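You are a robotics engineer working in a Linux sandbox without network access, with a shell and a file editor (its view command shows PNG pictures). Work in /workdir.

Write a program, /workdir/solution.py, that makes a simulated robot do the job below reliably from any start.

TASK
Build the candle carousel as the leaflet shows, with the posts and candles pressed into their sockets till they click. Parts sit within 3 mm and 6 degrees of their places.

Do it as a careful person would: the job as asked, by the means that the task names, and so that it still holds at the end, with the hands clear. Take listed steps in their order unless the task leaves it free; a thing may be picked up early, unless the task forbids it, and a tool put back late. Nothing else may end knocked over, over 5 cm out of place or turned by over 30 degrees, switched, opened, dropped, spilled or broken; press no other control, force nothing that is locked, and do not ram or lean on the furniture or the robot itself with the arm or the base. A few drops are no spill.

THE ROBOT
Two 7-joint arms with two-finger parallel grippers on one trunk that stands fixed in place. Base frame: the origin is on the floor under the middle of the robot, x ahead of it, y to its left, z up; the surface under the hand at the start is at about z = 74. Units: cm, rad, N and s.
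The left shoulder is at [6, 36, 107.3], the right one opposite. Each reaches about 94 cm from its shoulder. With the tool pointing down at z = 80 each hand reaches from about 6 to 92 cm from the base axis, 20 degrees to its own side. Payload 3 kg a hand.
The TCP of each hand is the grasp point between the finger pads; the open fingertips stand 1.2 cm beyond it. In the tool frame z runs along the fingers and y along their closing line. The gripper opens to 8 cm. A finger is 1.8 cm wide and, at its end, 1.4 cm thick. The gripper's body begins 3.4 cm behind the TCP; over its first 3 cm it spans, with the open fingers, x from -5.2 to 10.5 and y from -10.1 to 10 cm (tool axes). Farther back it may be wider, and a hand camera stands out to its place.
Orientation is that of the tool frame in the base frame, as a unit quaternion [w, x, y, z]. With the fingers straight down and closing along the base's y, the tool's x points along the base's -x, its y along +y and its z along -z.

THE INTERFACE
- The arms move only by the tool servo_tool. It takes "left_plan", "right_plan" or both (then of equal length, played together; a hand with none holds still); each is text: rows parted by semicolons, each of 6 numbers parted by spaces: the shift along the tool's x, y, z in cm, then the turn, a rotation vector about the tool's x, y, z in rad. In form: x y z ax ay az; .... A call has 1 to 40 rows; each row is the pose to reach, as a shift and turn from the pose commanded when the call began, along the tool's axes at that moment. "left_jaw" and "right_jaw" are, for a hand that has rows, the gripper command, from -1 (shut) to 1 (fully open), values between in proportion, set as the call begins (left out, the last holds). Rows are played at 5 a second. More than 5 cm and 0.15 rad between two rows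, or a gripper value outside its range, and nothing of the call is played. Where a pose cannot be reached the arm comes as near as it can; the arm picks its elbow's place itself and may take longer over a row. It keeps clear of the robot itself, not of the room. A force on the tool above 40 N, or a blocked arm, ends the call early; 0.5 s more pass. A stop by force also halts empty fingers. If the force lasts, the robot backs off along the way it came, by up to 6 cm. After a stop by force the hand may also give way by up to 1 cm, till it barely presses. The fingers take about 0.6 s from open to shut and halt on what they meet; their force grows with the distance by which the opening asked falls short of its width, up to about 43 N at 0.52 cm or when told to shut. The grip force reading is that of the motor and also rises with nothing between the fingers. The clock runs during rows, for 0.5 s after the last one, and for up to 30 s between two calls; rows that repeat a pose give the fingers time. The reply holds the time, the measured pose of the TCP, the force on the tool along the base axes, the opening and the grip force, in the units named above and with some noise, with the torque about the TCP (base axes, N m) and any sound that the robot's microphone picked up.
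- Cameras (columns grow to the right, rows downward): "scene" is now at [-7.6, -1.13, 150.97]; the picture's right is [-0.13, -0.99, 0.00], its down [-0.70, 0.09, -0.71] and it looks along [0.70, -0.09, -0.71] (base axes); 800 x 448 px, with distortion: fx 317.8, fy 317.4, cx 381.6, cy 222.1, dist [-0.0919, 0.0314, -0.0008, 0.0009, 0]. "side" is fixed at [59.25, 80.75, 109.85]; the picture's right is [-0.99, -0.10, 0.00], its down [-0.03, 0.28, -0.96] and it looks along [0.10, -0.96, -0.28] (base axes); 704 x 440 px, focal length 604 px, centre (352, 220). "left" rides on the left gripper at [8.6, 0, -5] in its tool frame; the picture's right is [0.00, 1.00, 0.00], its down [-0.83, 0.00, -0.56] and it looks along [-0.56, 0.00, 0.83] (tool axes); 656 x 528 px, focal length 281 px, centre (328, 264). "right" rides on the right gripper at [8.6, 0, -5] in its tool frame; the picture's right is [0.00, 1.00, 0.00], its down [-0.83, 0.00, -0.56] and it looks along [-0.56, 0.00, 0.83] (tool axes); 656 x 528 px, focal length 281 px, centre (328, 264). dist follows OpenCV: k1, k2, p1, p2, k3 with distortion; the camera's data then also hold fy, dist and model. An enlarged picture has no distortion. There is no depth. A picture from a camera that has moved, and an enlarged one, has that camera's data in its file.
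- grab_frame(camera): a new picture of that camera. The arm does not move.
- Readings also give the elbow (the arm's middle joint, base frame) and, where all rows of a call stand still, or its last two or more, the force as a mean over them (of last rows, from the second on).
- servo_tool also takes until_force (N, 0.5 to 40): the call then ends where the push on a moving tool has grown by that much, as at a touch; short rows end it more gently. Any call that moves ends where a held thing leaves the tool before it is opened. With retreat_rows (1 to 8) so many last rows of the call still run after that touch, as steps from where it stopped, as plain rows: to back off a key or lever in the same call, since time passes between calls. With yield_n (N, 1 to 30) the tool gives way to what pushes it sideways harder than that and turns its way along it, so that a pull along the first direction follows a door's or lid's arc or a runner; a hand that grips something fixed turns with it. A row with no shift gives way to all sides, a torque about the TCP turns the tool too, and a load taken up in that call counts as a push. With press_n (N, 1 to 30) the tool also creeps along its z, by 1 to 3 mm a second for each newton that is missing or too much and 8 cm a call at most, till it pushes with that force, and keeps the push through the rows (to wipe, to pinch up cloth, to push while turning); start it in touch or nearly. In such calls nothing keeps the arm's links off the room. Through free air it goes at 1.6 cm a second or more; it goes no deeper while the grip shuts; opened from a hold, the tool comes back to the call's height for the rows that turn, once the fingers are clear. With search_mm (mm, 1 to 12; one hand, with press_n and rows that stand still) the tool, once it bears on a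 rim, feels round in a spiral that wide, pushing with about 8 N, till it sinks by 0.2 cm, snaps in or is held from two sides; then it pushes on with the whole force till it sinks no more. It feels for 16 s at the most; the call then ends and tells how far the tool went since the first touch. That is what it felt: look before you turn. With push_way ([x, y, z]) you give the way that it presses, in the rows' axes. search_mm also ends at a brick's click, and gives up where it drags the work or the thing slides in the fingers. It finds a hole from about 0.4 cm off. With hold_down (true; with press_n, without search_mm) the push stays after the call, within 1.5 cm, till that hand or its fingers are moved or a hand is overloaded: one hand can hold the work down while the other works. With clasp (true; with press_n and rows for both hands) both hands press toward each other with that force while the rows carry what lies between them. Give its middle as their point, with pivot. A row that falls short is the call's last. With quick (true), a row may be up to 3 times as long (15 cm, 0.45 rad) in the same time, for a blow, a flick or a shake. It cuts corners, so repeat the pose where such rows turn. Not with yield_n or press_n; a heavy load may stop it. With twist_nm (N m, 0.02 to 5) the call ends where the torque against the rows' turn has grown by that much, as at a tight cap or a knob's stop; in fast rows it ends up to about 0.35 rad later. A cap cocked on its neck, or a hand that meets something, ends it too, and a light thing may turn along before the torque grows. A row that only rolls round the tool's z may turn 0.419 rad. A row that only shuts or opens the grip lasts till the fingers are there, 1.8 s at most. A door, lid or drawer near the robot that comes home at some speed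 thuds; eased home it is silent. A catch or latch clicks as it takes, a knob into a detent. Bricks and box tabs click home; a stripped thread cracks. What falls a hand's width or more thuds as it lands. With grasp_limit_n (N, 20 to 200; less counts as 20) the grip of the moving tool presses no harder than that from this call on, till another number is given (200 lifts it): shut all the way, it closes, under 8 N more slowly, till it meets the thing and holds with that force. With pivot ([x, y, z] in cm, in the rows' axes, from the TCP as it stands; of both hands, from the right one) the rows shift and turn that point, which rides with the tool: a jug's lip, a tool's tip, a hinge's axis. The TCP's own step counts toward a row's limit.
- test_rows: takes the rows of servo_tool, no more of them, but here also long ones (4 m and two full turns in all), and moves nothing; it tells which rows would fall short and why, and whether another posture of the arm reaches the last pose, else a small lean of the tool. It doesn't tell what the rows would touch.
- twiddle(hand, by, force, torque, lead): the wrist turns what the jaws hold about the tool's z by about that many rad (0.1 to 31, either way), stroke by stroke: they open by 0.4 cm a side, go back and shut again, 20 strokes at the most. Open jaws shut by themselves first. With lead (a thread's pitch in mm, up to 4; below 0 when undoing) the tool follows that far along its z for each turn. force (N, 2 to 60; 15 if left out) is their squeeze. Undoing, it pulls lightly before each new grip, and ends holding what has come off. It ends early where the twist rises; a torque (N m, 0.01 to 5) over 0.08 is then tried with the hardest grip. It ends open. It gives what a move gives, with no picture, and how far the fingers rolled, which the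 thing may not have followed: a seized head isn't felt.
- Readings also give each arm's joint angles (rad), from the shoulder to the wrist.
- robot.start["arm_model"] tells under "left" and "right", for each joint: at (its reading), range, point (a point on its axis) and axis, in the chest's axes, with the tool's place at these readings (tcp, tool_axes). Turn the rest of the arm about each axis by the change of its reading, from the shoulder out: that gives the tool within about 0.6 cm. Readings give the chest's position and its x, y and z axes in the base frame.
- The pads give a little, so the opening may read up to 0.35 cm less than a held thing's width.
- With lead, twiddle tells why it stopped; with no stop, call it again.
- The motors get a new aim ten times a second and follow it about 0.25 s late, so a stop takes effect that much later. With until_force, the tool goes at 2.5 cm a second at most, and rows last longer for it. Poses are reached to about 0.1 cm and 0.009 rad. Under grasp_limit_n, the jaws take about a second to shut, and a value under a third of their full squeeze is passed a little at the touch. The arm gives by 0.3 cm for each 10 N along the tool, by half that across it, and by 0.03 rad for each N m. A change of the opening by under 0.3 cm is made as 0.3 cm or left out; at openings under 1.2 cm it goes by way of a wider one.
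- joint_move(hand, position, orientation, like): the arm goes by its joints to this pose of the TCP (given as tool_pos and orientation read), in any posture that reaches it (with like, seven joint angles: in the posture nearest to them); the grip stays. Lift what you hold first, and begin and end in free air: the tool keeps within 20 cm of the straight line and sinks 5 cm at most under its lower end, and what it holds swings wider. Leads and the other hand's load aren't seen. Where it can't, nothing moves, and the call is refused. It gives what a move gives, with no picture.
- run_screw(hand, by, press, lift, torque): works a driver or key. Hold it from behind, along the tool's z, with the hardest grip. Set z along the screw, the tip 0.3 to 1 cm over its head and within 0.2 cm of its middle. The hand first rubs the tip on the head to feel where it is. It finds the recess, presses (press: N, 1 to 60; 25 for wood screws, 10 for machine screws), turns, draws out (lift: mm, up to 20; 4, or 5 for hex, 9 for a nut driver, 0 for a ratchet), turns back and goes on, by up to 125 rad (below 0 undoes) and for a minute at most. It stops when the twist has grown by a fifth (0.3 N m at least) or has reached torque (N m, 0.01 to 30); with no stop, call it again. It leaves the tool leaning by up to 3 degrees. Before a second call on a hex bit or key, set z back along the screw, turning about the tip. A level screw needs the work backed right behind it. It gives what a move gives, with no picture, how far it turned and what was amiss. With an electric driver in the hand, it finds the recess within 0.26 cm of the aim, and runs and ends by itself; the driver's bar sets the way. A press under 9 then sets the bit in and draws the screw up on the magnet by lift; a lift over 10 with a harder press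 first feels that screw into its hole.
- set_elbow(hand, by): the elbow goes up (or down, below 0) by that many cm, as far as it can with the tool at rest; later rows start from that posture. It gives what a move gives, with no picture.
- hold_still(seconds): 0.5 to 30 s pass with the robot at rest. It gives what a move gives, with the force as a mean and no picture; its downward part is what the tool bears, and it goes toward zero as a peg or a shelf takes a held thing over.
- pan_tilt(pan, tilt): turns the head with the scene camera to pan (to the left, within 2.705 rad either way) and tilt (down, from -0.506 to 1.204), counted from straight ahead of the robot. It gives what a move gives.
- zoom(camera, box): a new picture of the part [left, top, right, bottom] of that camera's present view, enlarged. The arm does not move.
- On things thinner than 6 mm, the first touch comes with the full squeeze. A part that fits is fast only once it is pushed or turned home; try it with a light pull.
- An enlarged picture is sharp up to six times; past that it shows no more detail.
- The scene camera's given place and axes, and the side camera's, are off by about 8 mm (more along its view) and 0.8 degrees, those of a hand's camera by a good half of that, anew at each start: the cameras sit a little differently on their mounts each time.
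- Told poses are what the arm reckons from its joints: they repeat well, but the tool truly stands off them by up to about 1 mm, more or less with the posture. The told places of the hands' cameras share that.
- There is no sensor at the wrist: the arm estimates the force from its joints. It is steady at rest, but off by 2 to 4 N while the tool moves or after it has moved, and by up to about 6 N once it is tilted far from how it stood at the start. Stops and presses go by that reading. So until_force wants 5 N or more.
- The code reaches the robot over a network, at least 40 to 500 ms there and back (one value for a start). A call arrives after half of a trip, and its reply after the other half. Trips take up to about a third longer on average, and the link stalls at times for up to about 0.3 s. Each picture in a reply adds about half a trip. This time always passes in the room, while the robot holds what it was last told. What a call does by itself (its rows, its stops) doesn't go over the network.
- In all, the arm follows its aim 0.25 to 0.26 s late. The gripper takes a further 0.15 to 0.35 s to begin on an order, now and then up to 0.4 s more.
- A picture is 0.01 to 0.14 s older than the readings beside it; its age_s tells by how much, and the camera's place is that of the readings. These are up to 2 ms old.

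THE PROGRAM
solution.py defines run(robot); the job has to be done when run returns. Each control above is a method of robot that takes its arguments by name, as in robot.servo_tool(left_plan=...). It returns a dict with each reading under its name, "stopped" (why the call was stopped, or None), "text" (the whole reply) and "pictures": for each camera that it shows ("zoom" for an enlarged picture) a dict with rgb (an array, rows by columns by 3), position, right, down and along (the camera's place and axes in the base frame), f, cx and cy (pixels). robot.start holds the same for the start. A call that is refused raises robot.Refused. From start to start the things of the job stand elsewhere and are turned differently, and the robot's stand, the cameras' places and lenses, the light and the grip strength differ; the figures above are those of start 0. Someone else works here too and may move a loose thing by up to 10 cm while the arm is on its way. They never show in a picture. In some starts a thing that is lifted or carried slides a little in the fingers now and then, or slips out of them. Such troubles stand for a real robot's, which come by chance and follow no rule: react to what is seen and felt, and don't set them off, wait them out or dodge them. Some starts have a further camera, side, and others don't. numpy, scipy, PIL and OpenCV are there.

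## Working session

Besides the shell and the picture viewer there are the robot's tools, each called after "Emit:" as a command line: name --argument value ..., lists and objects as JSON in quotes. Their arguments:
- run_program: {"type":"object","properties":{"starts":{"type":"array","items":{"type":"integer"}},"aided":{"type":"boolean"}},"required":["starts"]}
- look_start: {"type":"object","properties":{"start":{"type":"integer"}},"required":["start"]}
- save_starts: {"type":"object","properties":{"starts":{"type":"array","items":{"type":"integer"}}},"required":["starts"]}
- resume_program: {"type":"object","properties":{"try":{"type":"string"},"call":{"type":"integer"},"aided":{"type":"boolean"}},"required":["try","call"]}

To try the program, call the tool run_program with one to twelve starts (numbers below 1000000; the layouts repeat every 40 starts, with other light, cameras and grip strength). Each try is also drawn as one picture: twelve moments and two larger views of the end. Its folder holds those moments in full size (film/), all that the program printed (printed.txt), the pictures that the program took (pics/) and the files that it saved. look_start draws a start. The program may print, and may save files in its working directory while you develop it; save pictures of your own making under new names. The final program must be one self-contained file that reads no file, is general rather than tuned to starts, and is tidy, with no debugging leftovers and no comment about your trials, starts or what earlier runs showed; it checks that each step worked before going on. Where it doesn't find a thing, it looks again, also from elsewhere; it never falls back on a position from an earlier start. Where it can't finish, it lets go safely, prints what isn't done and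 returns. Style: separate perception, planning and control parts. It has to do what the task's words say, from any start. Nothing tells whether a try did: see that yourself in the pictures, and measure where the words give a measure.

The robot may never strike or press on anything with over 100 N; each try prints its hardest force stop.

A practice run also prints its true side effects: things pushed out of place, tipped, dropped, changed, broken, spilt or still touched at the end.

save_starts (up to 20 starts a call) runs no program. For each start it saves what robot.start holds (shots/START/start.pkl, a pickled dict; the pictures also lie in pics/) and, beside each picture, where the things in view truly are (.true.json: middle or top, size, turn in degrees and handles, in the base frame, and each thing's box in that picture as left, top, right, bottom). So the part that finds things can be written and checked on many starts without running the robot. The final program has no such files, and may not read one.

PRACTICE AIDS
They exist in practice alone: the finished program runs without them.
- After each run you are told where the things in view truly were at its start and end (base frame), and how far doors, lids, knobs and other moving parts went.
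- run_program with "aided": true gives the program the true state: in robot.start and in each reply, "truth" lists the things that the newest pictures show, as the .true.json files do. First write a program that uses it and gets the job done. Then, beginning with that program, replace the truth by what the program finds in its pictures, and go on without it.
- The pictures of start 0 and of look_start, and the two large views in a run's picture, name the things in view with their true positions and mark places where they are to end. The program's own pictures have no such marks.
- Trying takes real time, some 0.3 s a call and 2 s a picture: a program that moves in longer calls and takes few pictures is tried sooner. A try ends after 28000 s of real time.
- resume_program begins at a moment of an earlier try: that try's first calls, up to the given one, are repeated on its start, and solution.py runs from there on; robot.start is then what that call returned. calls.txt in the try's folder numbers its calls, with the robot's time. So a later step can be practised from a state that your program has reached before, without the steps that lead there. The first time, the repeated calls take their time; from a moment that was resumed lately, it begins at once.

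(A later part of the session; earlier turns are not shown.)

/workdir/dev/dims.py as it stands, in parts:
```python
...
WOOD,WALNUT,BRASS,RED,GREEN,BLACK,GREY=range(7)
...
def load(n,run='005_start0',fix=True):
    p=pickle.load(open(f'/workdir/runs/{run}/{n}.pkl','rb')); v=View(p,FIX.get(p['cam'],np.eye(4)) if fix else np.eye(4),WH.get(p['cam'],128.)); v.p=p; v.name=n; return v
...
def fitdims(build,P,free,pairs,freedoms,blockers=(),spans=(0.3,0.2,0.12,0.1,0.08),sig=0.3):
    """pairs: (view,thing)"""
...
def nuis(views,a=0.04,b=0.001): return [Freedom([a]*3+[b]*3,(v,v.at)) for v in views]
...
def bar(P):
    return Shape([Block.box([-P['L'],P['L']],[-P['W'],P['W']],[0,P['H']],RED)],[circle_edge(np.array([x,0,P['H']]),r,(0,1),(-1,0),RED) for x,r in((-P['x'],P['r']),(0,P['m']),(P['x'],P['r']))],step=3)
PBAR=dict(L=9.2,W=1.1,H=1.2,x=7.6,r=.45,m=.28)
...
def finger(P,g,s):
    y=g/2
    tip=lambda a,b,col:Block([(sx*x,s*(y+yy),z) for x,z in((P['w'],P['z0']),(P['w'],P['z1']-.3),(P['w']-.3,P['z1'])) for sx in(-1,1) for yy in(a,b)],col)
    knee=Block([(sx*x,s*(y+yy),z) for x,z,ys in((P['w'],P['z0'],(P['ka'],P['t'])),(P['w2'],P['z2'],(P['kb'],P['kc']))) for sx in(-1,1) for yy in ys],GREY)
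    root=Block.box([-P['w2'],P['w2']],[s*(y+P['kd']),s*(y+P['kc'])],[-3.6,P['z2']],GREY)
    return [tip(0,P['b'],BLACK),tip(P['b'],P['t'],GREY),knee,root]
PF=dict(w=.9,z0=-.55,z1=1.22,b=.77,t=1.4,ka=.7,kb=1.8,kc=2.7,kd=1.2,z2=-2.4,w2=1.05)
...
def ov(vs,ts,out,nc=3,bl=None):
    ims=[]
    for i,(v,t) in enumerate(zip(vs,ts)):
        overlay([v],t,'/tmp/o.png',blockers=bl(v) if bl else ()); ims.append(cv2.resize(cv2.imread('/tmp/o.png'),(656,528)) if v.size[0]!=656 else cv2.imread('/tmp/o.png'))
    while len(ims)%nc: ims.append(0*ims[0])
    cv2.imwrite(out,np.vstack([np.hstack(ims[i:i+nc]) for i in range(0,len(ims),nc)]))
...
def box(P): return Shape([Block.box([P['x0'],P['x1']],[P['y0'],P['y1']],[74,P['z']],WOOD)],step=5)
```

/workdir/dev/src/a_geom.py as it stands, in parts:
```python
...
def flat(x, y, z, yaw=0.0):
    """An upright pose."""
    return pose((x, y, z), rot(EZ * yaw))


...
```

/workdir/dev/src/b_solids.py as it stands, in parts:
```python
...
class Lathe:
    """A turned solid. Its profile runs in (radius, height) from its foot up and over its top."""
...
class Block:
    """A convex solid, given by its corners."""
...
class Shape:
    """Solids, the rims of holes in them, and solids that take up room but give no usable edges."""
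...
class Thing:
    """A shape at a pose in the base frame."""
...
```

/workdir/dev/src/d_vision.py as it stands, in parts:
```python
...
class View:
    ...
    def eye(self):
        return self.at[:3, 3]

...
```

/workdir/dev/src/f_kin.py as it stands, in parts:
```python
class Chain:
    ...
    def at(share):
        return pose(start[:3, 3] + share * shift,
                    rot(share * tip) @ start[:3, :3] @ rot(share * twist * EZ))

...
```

View /workdir/view/a.png

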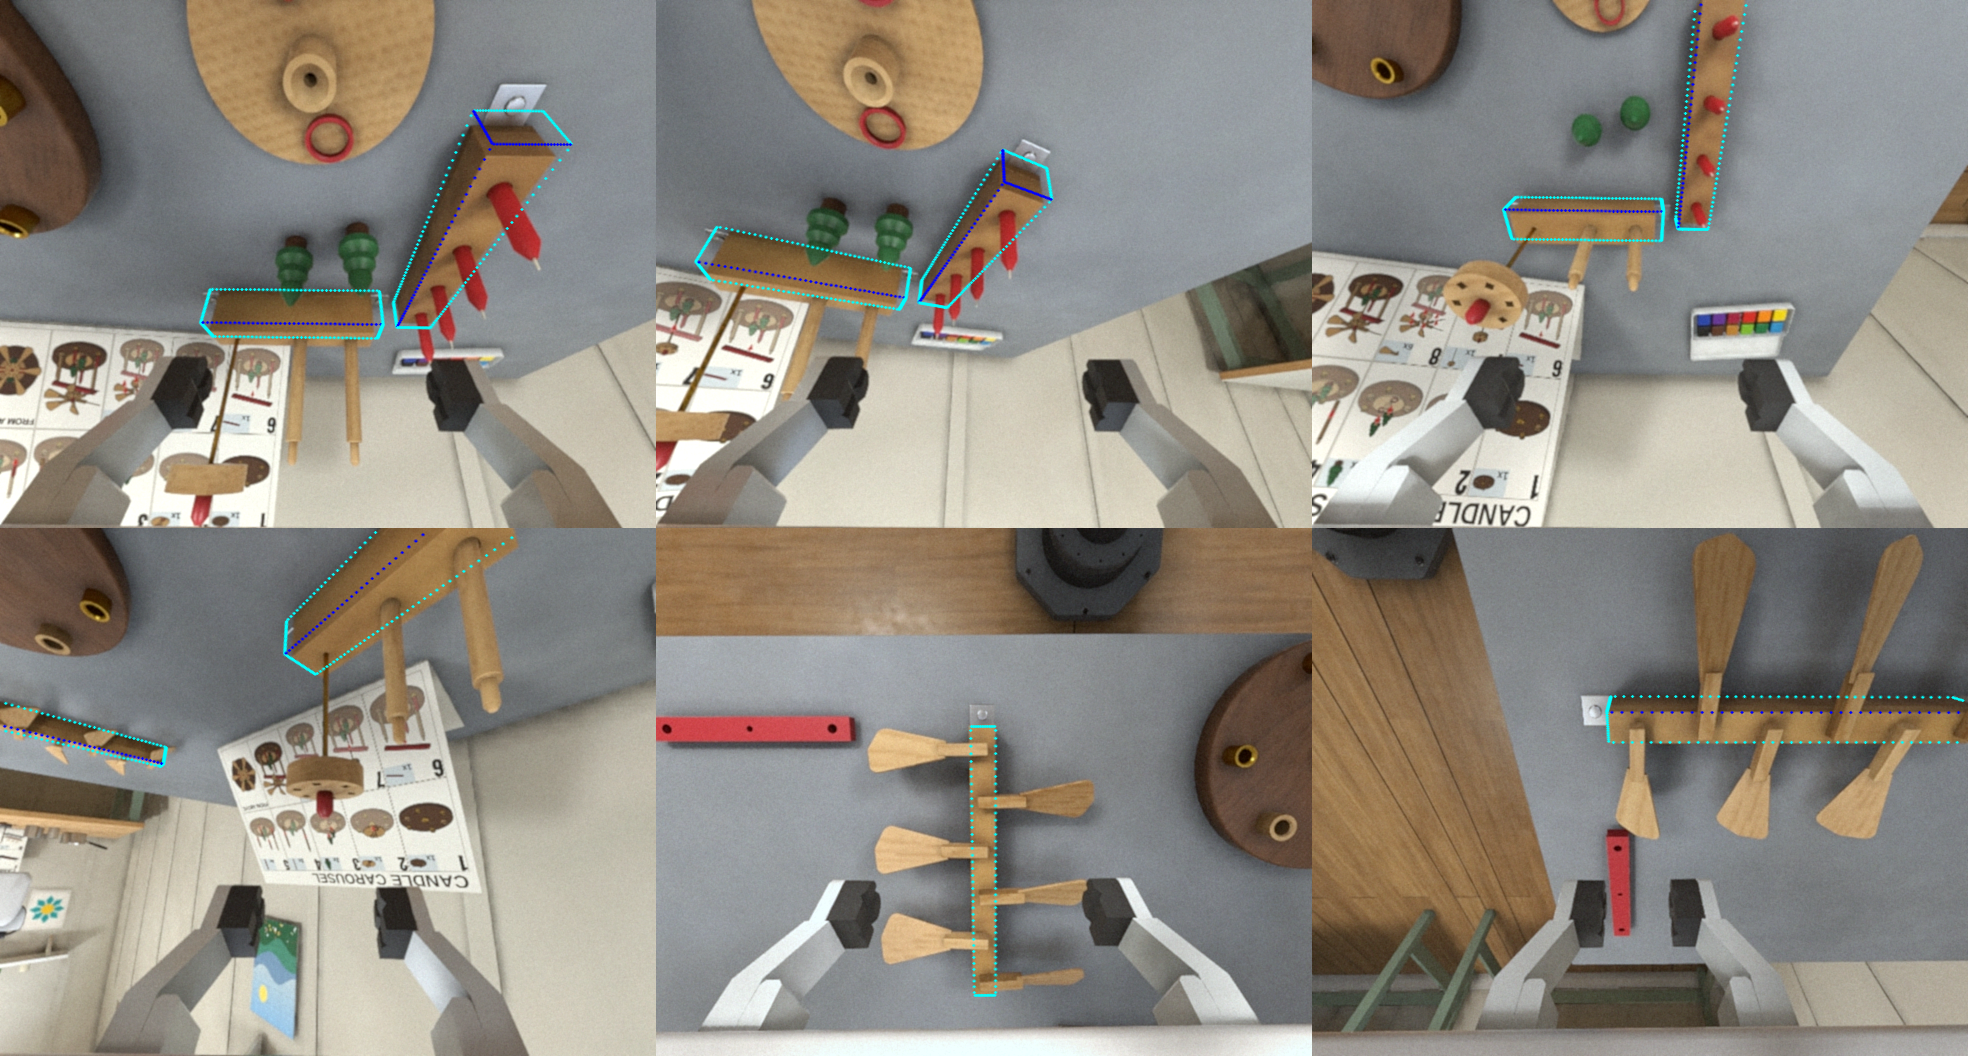

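```bash
cd /workdir; cat > dev/d5.py <<'E'
exec(open('/workdir/dev/dims.py').read())
V=[load(n) for n in('racks_a','racks_b','racks_c','racks_d','vane_all','vane_pre')]
out=[]
for p,vs in((dict(x0=67.8,x1=89.1,y0=30.4,y1=33.6,z=77.0),V[:3]+[load('candle_a'),load('candle_b','003_start0')]),(dict(x0=87.2,x1=90.8,y0=10,y1=27,z=78.5),V[:4]+[load('rack_b','003_start0'),load('candle_held_z')]),(dict(x0=62,x1=88,y0=-34.6,y1=-32.4,z=77.55),V[4:]+[load(n) for n in('vane_a','vane_b','vane_c')])):
    t=Thing('r',box(p),np.eye(4))
    fitdims(box,p,list(p),[(v,t) for v in vs],nuis(vs),spans=(.6,.4,.3,.2,.12,.1)); out.append(t)
ov(V,[out]*6,'view/a.png')
v=V[4]
for px in((30,107),(500,105)):
    d=v.at[:3,:3]@np.r_[(np.array(px)-v.centre)/v.focal,1]; print(v.eye+d*(74-v.eye[2])/d[2])
V=[load('bar_a','003_start0'),load('bar_held','004_start0')]
t=Thing('b',bar(PBAR),flat(58.4,-1.9,74,np.radians(-88)))
print([x for x in V[0].p['truth'] if 'cross' in x['name']] if V[0].p.get('truth') else None)
E
python3 dev/d5.py; python3 - <<'E'
import json
print(json.dumps([x for x in json.load(open('/workdir/shots/0/pics/000_scene.true.json'))] if False else json.load(open('/workdir/shots/0/pics/000_scene.true.json')))[:1500])
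E
```

```text
x0=68.014(0.022) x1=88.987(0.044) y0=30.233(0.021) y1=33.803(0.022) z=76.908(0.007) support [0.83, 0.81, 0.74, 0.81, 0.74]
x0=87.063(0.028) x1=91.088(0.032) y0=10.001(0.024) y1=26.997(0.022) z=78.899(0.009) support [0.91, 0.91, 0.95, 0.93, 0.95, 0.97]
x0=61.959(0.021) x1=87.946(0.051) y0=-34.618(0.022) y1=-32.396(0.022) z=77.548(0.007) support [0.88, 0.89, 0.88, 0.85, 0.85]
[ 53.544 -60.393  74.   ]
[ 53.59  -17.461  74.   ]
None
{"time_s": 0.0, "things": [{"name": "carousel base", "centre": [76.7, -5.1, 75.8], "size": [21.6, 21.6, 3.6], "yaw": -97.0, "tilt": 0, "foot_top_z": [74.0, 77.6], "box": [333, 187, 395, 233]}, {"name": "carousel turntable", "centre": [64.8, 21.4, 75.5], "size": [10.8, 10.8, 3.0], "yaw": -77.0, "tilt": 0, "foot_top_z": [74.0, 77.0], "box": [268, 229, 302, 257]}, {"name": "wooden fir tree", "centre": [76.9, 24.6, 77.1], "size": [3.2, 3.2, 6.2], "yaw": 103.0, "tilt": 0, "foot_top_z": [74.0, 80.2], "box": [273, 204, 282, 220]}, {"name": "wooden fir tree", "centre": [78.5, 19.4, 77.1], "size": [3.2, 3.2, 6.2], "yaw": 95.0, "tilt": 0, "foot_top_z": [74.0, 80.2], "box": [289, 200, 298, 215]}, {"name": "carousel crossbar", "centre": [58.4, -1.9, 74.6], "size": [18.4, 2.2, 1.2], "yaw": -90.0, "tilt": 0, "foot_top_z": [74.0, 75.2], "box": [329, 243, 389, 257]}, {"name": "fan spindle", "centre": [89.1, 12.4, 84.3], "size": [6.2, 6.2, 19.1], "yaw": -90.0, "tilt": 1, "foot_top_z": [74.7, 94.0], "box": [298, 146, 317, 183]}, {"name": "fan vane", "centre": [64.0, -38.1, 77.7], "size": [10.2, 3.8, 3.0], "yaw": -90.0, "tilt": 4, "foot_top_z": [75.8, 79.5], "box": [453, 211, 483, 225]}, {"name": "fan vane", "centre": [68.4, -28.8, 77.7], "size": [10.2, 3.8, 3.0], "yaw": 90.0, "tilt": 4, "foot_top_z": [75.8, 79.5], "box": [422, 208, 452, 216]}, {"name":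 "fan vane", "centre": [72.8, -38.1, 77.7], "size": [10.2, 3.8, 3.0], "yaw": -90.0, "tilt": 4, "foot_top_z": [75.8, 79.5], "box": [445, 195, 474
```

View /workdir/view/a.png

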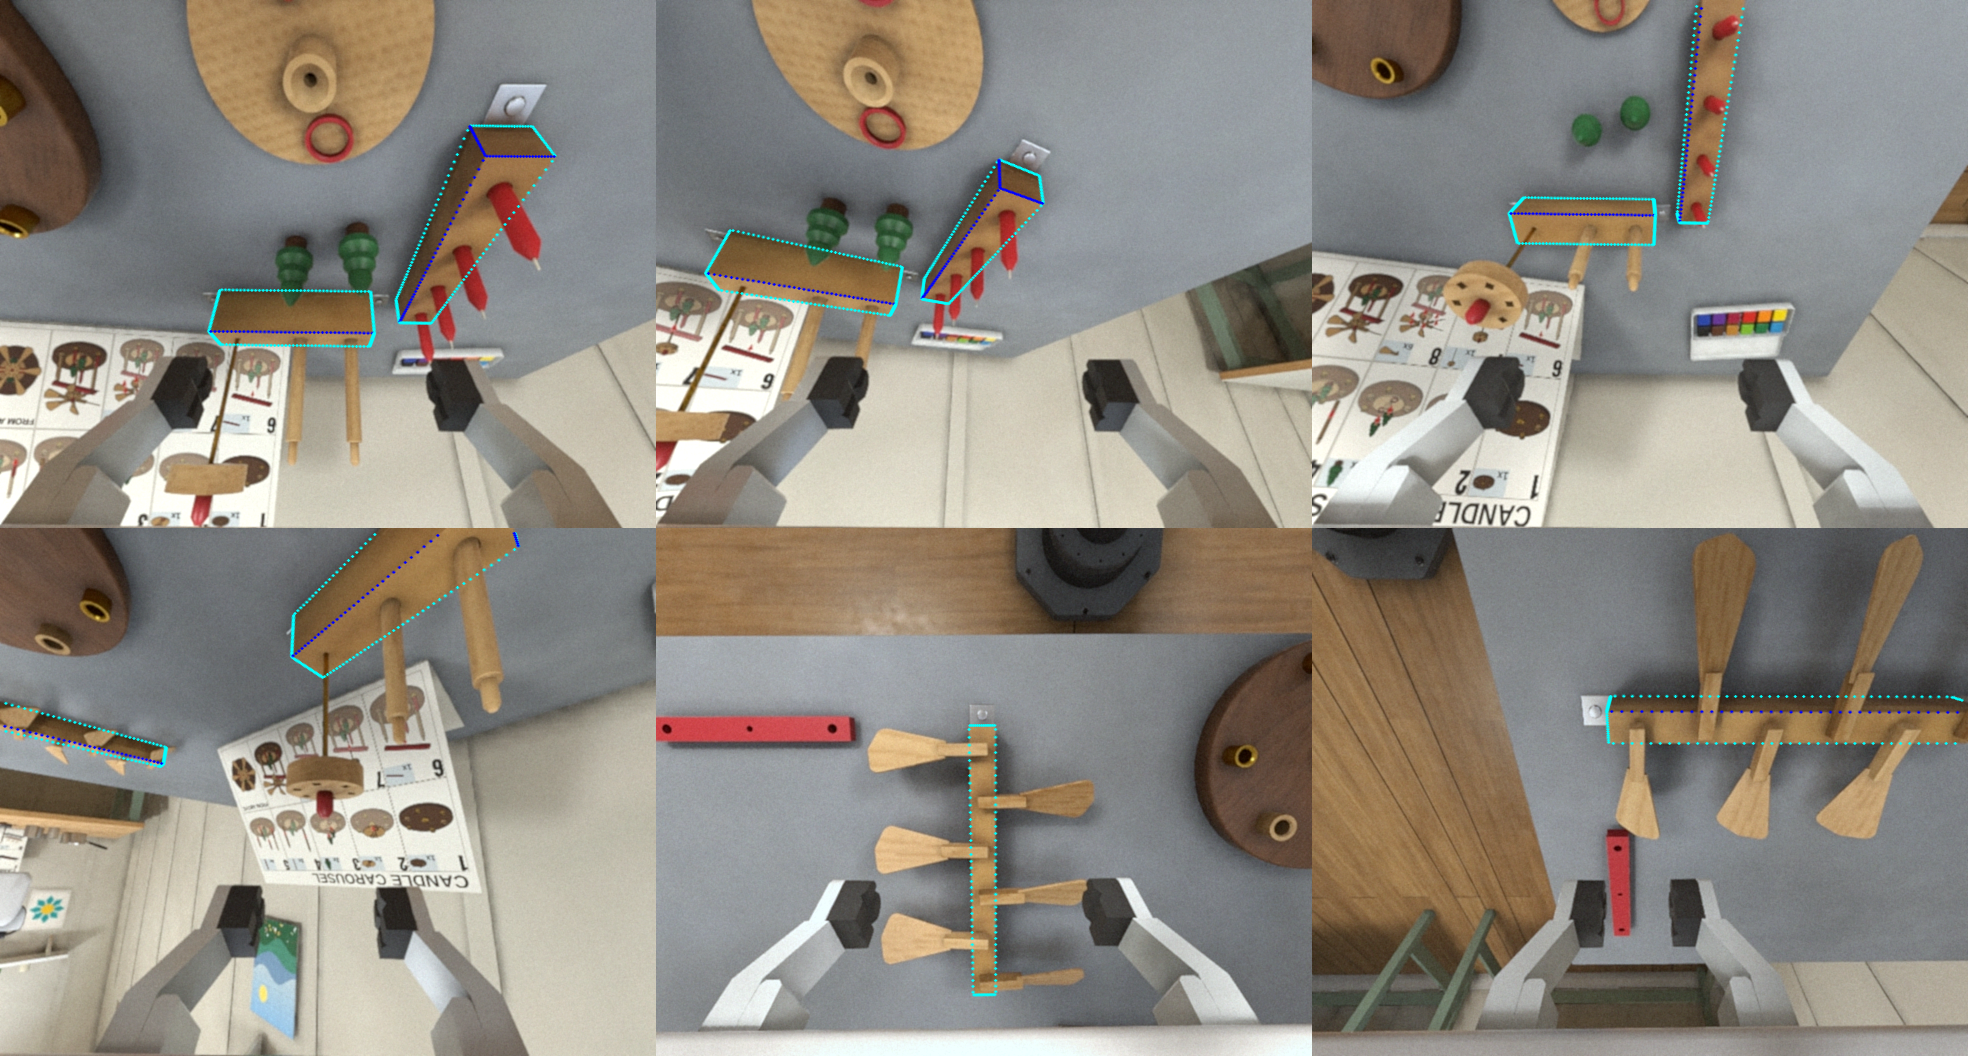

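```bash
cd /workdir; cat > dev/d6.py <<'E'
exec(open('/workdir/dev/dims.py').read())
def hand(g):
    body=Block([(sx*x,sy*10.1,z) for x,z in((1.3,-3.4),(2.1,-5),(2.8,-9.5)) for sx in(-1,1) for sy in(-1,1)],GREY)
    return Shape(finger(PF,g,1)+finger(PF,g,-1)+[body,Block.box([-5.2,-2],[-1.5,1.5],[-9,-3.4],BLACK),Block.box([2,10.5],[-2.2,2.2],[-9,-3.4],BLACK),Lathe([(0,-30),(4.6,-30),(4.6,-9.5),(0,-9.5)],GREY)],step=3)
V=[load('hand_a'),load('hand_b'),load('hand_c'),load('post_obs2'),load('bar_obs'),load('over')]
T=[]
for v in V:
    T.append([Thing('h',hand(v.p['gaps'][h]),v.p['tools'][h]) for h in('left','right') if h!=v.p['cam']])
ov(V,T,'view/a.png')
E
python3 dev/d6.py
```

```text
(no output)
```

View /workdir/view/a.png

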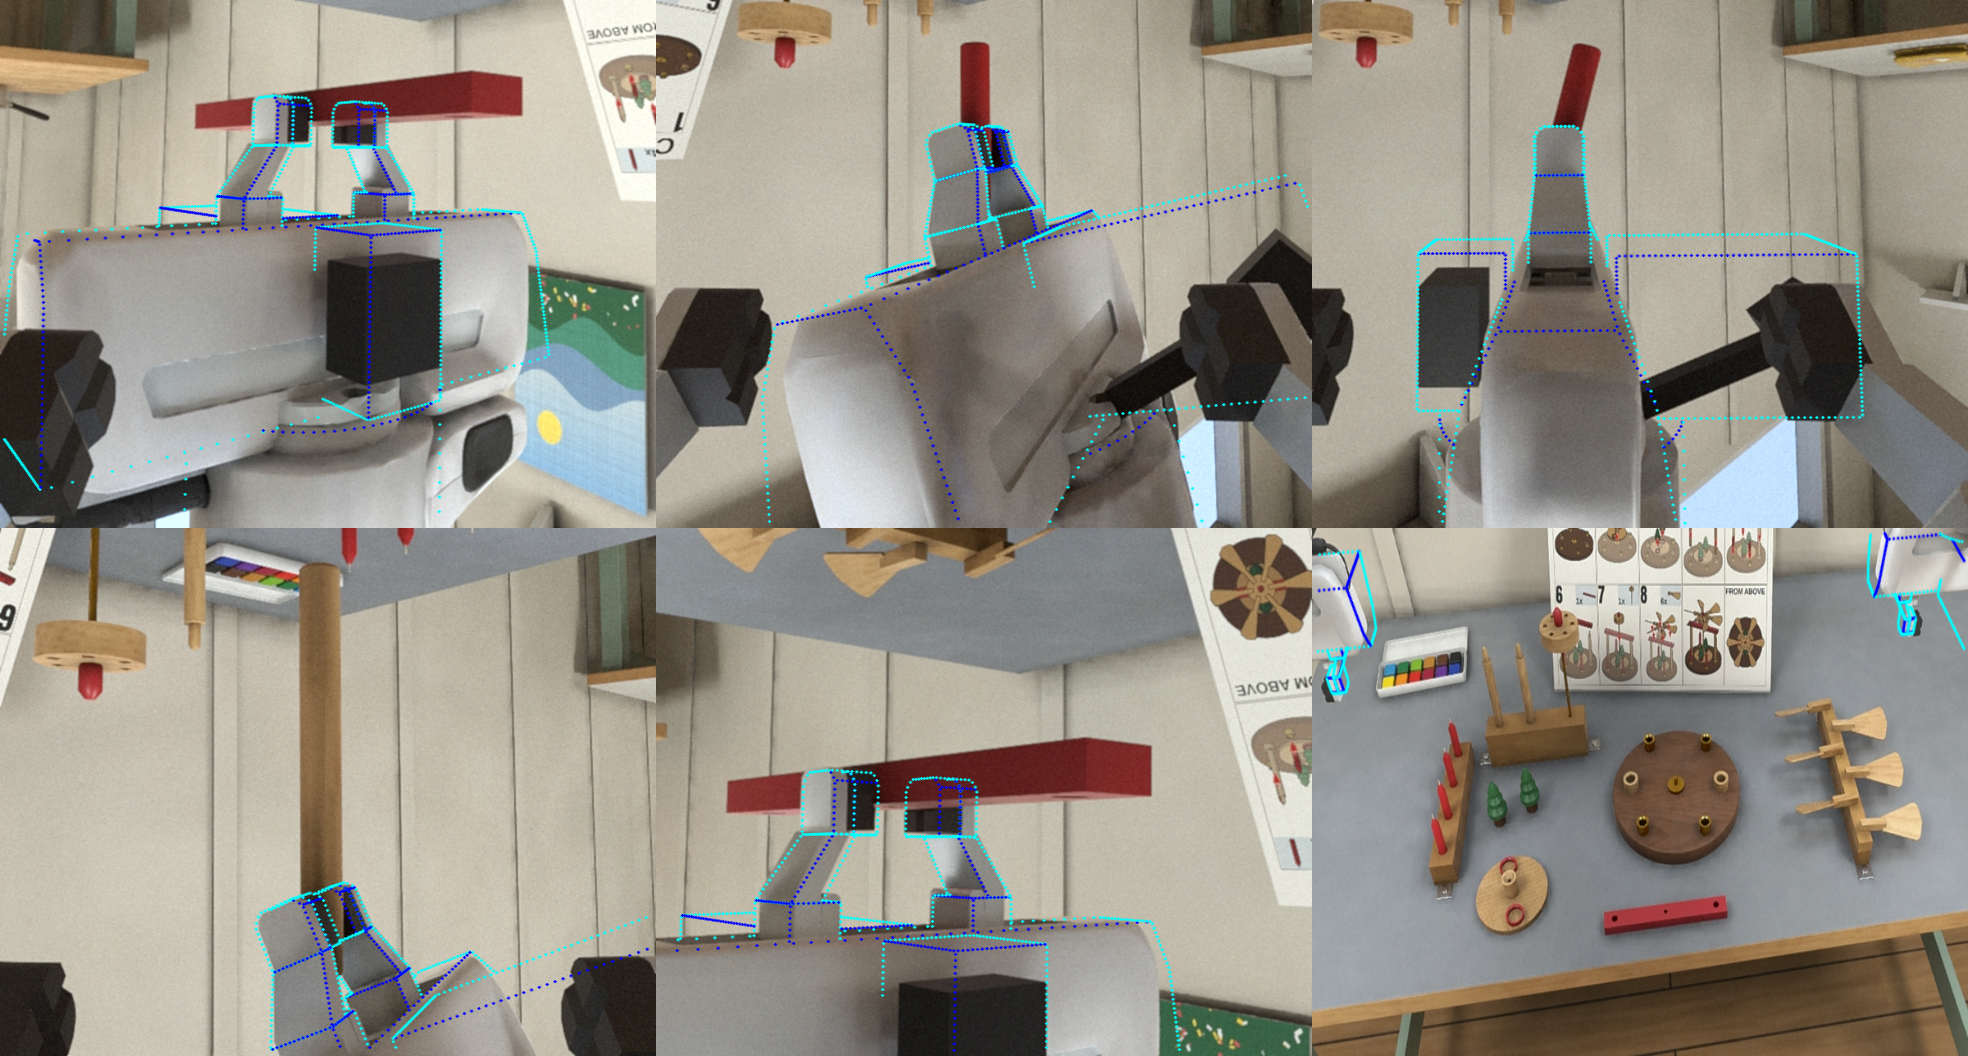

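```bash
cd /workdir; python3 - <<'E'
import pickle,json,numpy as np,glob
for s in range(20):
    d=pickle.load(open(f'shots/{s}/start.pkl','rb'))
    T={}
    for f in glob.glob(f'shots/{s}/pics/*.true.json'):
        for t in json.load(open(f))['things']: T[t['name']]=t
    o=[(k,t['centre'],t['size'],t['yaw']) for k,t in T.items() if not any(w in k for w in('carousel','fan','tree','candle')) or 'leaf' in k]
    print(s,d['left_tool_pos'],d['left_orientation'],d['right_tool_pos'],d['right_orientation'],d['chest position'],T['carousel base']['foot_top_z'][0],o)
print(d.keys()); print(d['pictures']['left'].keys(), d['pictures']['left']['right'],d['pictures']['left']['position'])
print(d['arm_model']['left'])
E
```

```text
0 [63.99, 25.16, 107.4] [0.0, -0.001, 1.0, 0.0] [63.88, -25.23, 105.3] [0.001, 0.0, 1.0, 0.0] [-0.0, 0.01, 107.31] 74.0 []
1 [37.21, 64.14, 101.61] [0.0, 0.002, 1.0, 0.001] [49.09, -20.08, 99.95] [0.0, 0.0, 1.0, 0.0] [0.01, 0.02, 107.28] 74.0 []
2 [62.56, 25.36, 103.75] [0.0, 0.0, 1.0, 0.0] [49.22, -26.23, 102.13] [0.0, 0.0, 1.0, 0.0] [-0.0, 0.0, 107.31] 74.0 []
3 [49.63, 20.07, 99.93] [-0.001, 0.0, 1.0, 0.0] [60.97, -31.56, 103.04] [0.001, 0.0, 1.0, 0.0] [-0.01, -0.02, 107.33] 74.0 []
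4 [46.01, 72.46, 99.16] [0.0, 0.0, 1.0, 0.0] [60.11, -25.14, 108.87] [0.0, -0.001, 1.0, 0.0] [0.01, 0.02, 107.32] 74.0 []
5 [64.4, 26.03, 100.4] [0.0, 0.0, 1.0, 0.0] [54.51, -18.5, 102.0] [0.0, 0.0, 1.0, 0.0] [0.02, 0.02, 107.3] 74.0 []
6 [53.66, 18.6, 107.6] [-0.001, 0.001, 1.0, 0.0] [62.39, -29.09, 102.67] [0.0, -0.001, 1.0, 0.0] [0.0, 0.01, 107.3] 74.0 []
7 [61.51, 28.42, 107.06] [0.0, 0.0, 1.0, 0.0] [46.7, -25.55, 103.12] [0.0, 0.0, 1.0, 0.0] [-0.0, -0.01, 107.31] 74.0 []
8 [47.3, 23.3, 104.7] [-0.001, -0.001, 1.0, 0.0] [65.92, -23.04, 103.41] [0.0, 0.0, 1.0, 0.0] [0.0, 0.01, 107.29] 74.0 []
9 [57.49, 27.68, 100.72] [-0.001, -0.003, 1.0, 0.0] [55.93, -28.01, 98.26] [0.0, -0.001, 1.0, 0.0] [0.0, -0.01, 107.29] 74.0 []
10 [54.26, 24.76, 101.63] [0.0, 0.0, 1.0, 0.0] [48.02, -22.94, 108.71] [0.0, -0.001, 1.0, 0.0] [0.0, 0.0, 107.3] 74.0 []
11 [64.25, 22.04, 104.15] [0.0, 0.0, 1.0, 0.0] [58.48, -29.06, 103.31] [0.0, 0.0, 1.0, 0.001] [0.0, -0.01, 107.3] 74.0 []
12 [61.38, 21.4, 99.95] [0.0, -0.001, 1.0, 0.0] [48.59, -21.95, 100.05] [0.0, 0.0, 1.0, 0.0] [0.01, -0.01, 107.3] 74.0 []
13 [57.32, 18.58, 98.36] [0.0, 0.0, 1.0, 0.0] [48.44, -24.09, 107.01] [0.0, -0.001, 1.0, 0.0] [0.01, 0.0, 107.31] 74.0 []
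14 [56.88, 21.92, 107.29] [0.0, -0.002, 1.0, -0.001] [57.71, -29.31, 107.62] [-0.001, 0.0, 1.0, 0.0] [-0.01, -0.01, 107.3] 74.0 []
15 [49.79, 23.11, 107.72] [0.0, 0.0, 1.0, 0.0] [60.88, -30.27, 107.04] [0.0, 0.0, 1.0, 0.0] [0.02, -0.01, 107.29] 74.0 []
16 [46.42, 72.04, 98.57] [0.001, 0.0, 1.0, 0.0] [44.86, -73.68, 99.35] [0.0, 0.0, 1.0, 0.0] [0.0, 0.0, 107.31] 74.0 []
17 [48.29, 20.19, 108.76] [0.0, 0.0, 1.0, 0.0] [57.56, -26.9, 101.82] [0.0, -0.001, 1.0, 0.0] [0.01, 0.01, 107.29] 74.0 []
18 [37.5, 63.76, 106.83] [-0.001, 0.001, 1.0, 0.001] [50.53, -17.67, 104.26] [0.0, 0.0, 1.0, 0.0] [0.01, 0.01, 107.3] 74.0 []
19 [37.26, 64.02, 104.8] [-0.001, -0.001, 1.0, 0.0] [44.88, -73.64, 98.39] [0.0, 0.0, 1.0, 0.0] [-0.01, -0.02, 107.3] 74.0 []
dict_keys(['stopped', 'text', 't', 'left_tool_pos', 'left_orientation', 'left_ft_force', 'left_torque', 'left_finger_gap', 'left_gripper_force', 'left_joint angles', 'left_elbow', 'right_tool_pos', 'right_orientation', 'right_ft_force', 'right_torque', 'right_finger_gap', 'right_gripper_force', 'right_joint angles', 'right_elbow', 'chest position', 'chest axes', 'head pan, tilt', 'pictures', 'arm_model'])
dict_keys(['position', 'right', 'down', 'along', 'f', 'cx', 'cy', 'age_s', 'rgb']) [-1.6e-03  1.0e+00  1.0e-04] [ 28.69  64.08 109.89]
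{'at': [-0.68661, -0.35954, -0.04276, 2.51345, -0.01885, 0.98873, -0.71524], 'range': [[-2.86234, 2.86234], [-1.72788, 1.72788], [-2.86234, 2.86234], [0.10472, 3.03687], [-2.86234, 2.86234], [-0.57596, 3.12414], [-3.64774, 2.07694]], 'point': [[6.0, 36.0, 0.0], [6.0, 36.0, 0.0], [-2.6, 28.95, 29.58], [3.15, 34.12, 32.48], [30.64, 58.26, 18.21], [30.64, 58.26, 18.21], [37.26, 64.04, 7.5]], 'axis': [[0.0, 0.0, -1.0], [-0.6339, 0.7734, 0.0], [0.2721, 0.223, -0.9361], [-0.6642, 0.7474, -0.015], [-0.6293, -0.5482, 0.5509], [-0.6565, 0.7544, 0.0008], [0.0015, 0.0003, 1.0]], 'slides': [False, False, False, False, False, False, False], 'tcp': [37.25, 64.03, -2.5], 'tool_axes': [[-1.0, -0.001, 0.0015], [-0.001, 1.0, -0.0003], [-0.0015, -0.0003, -1.0]]}
```

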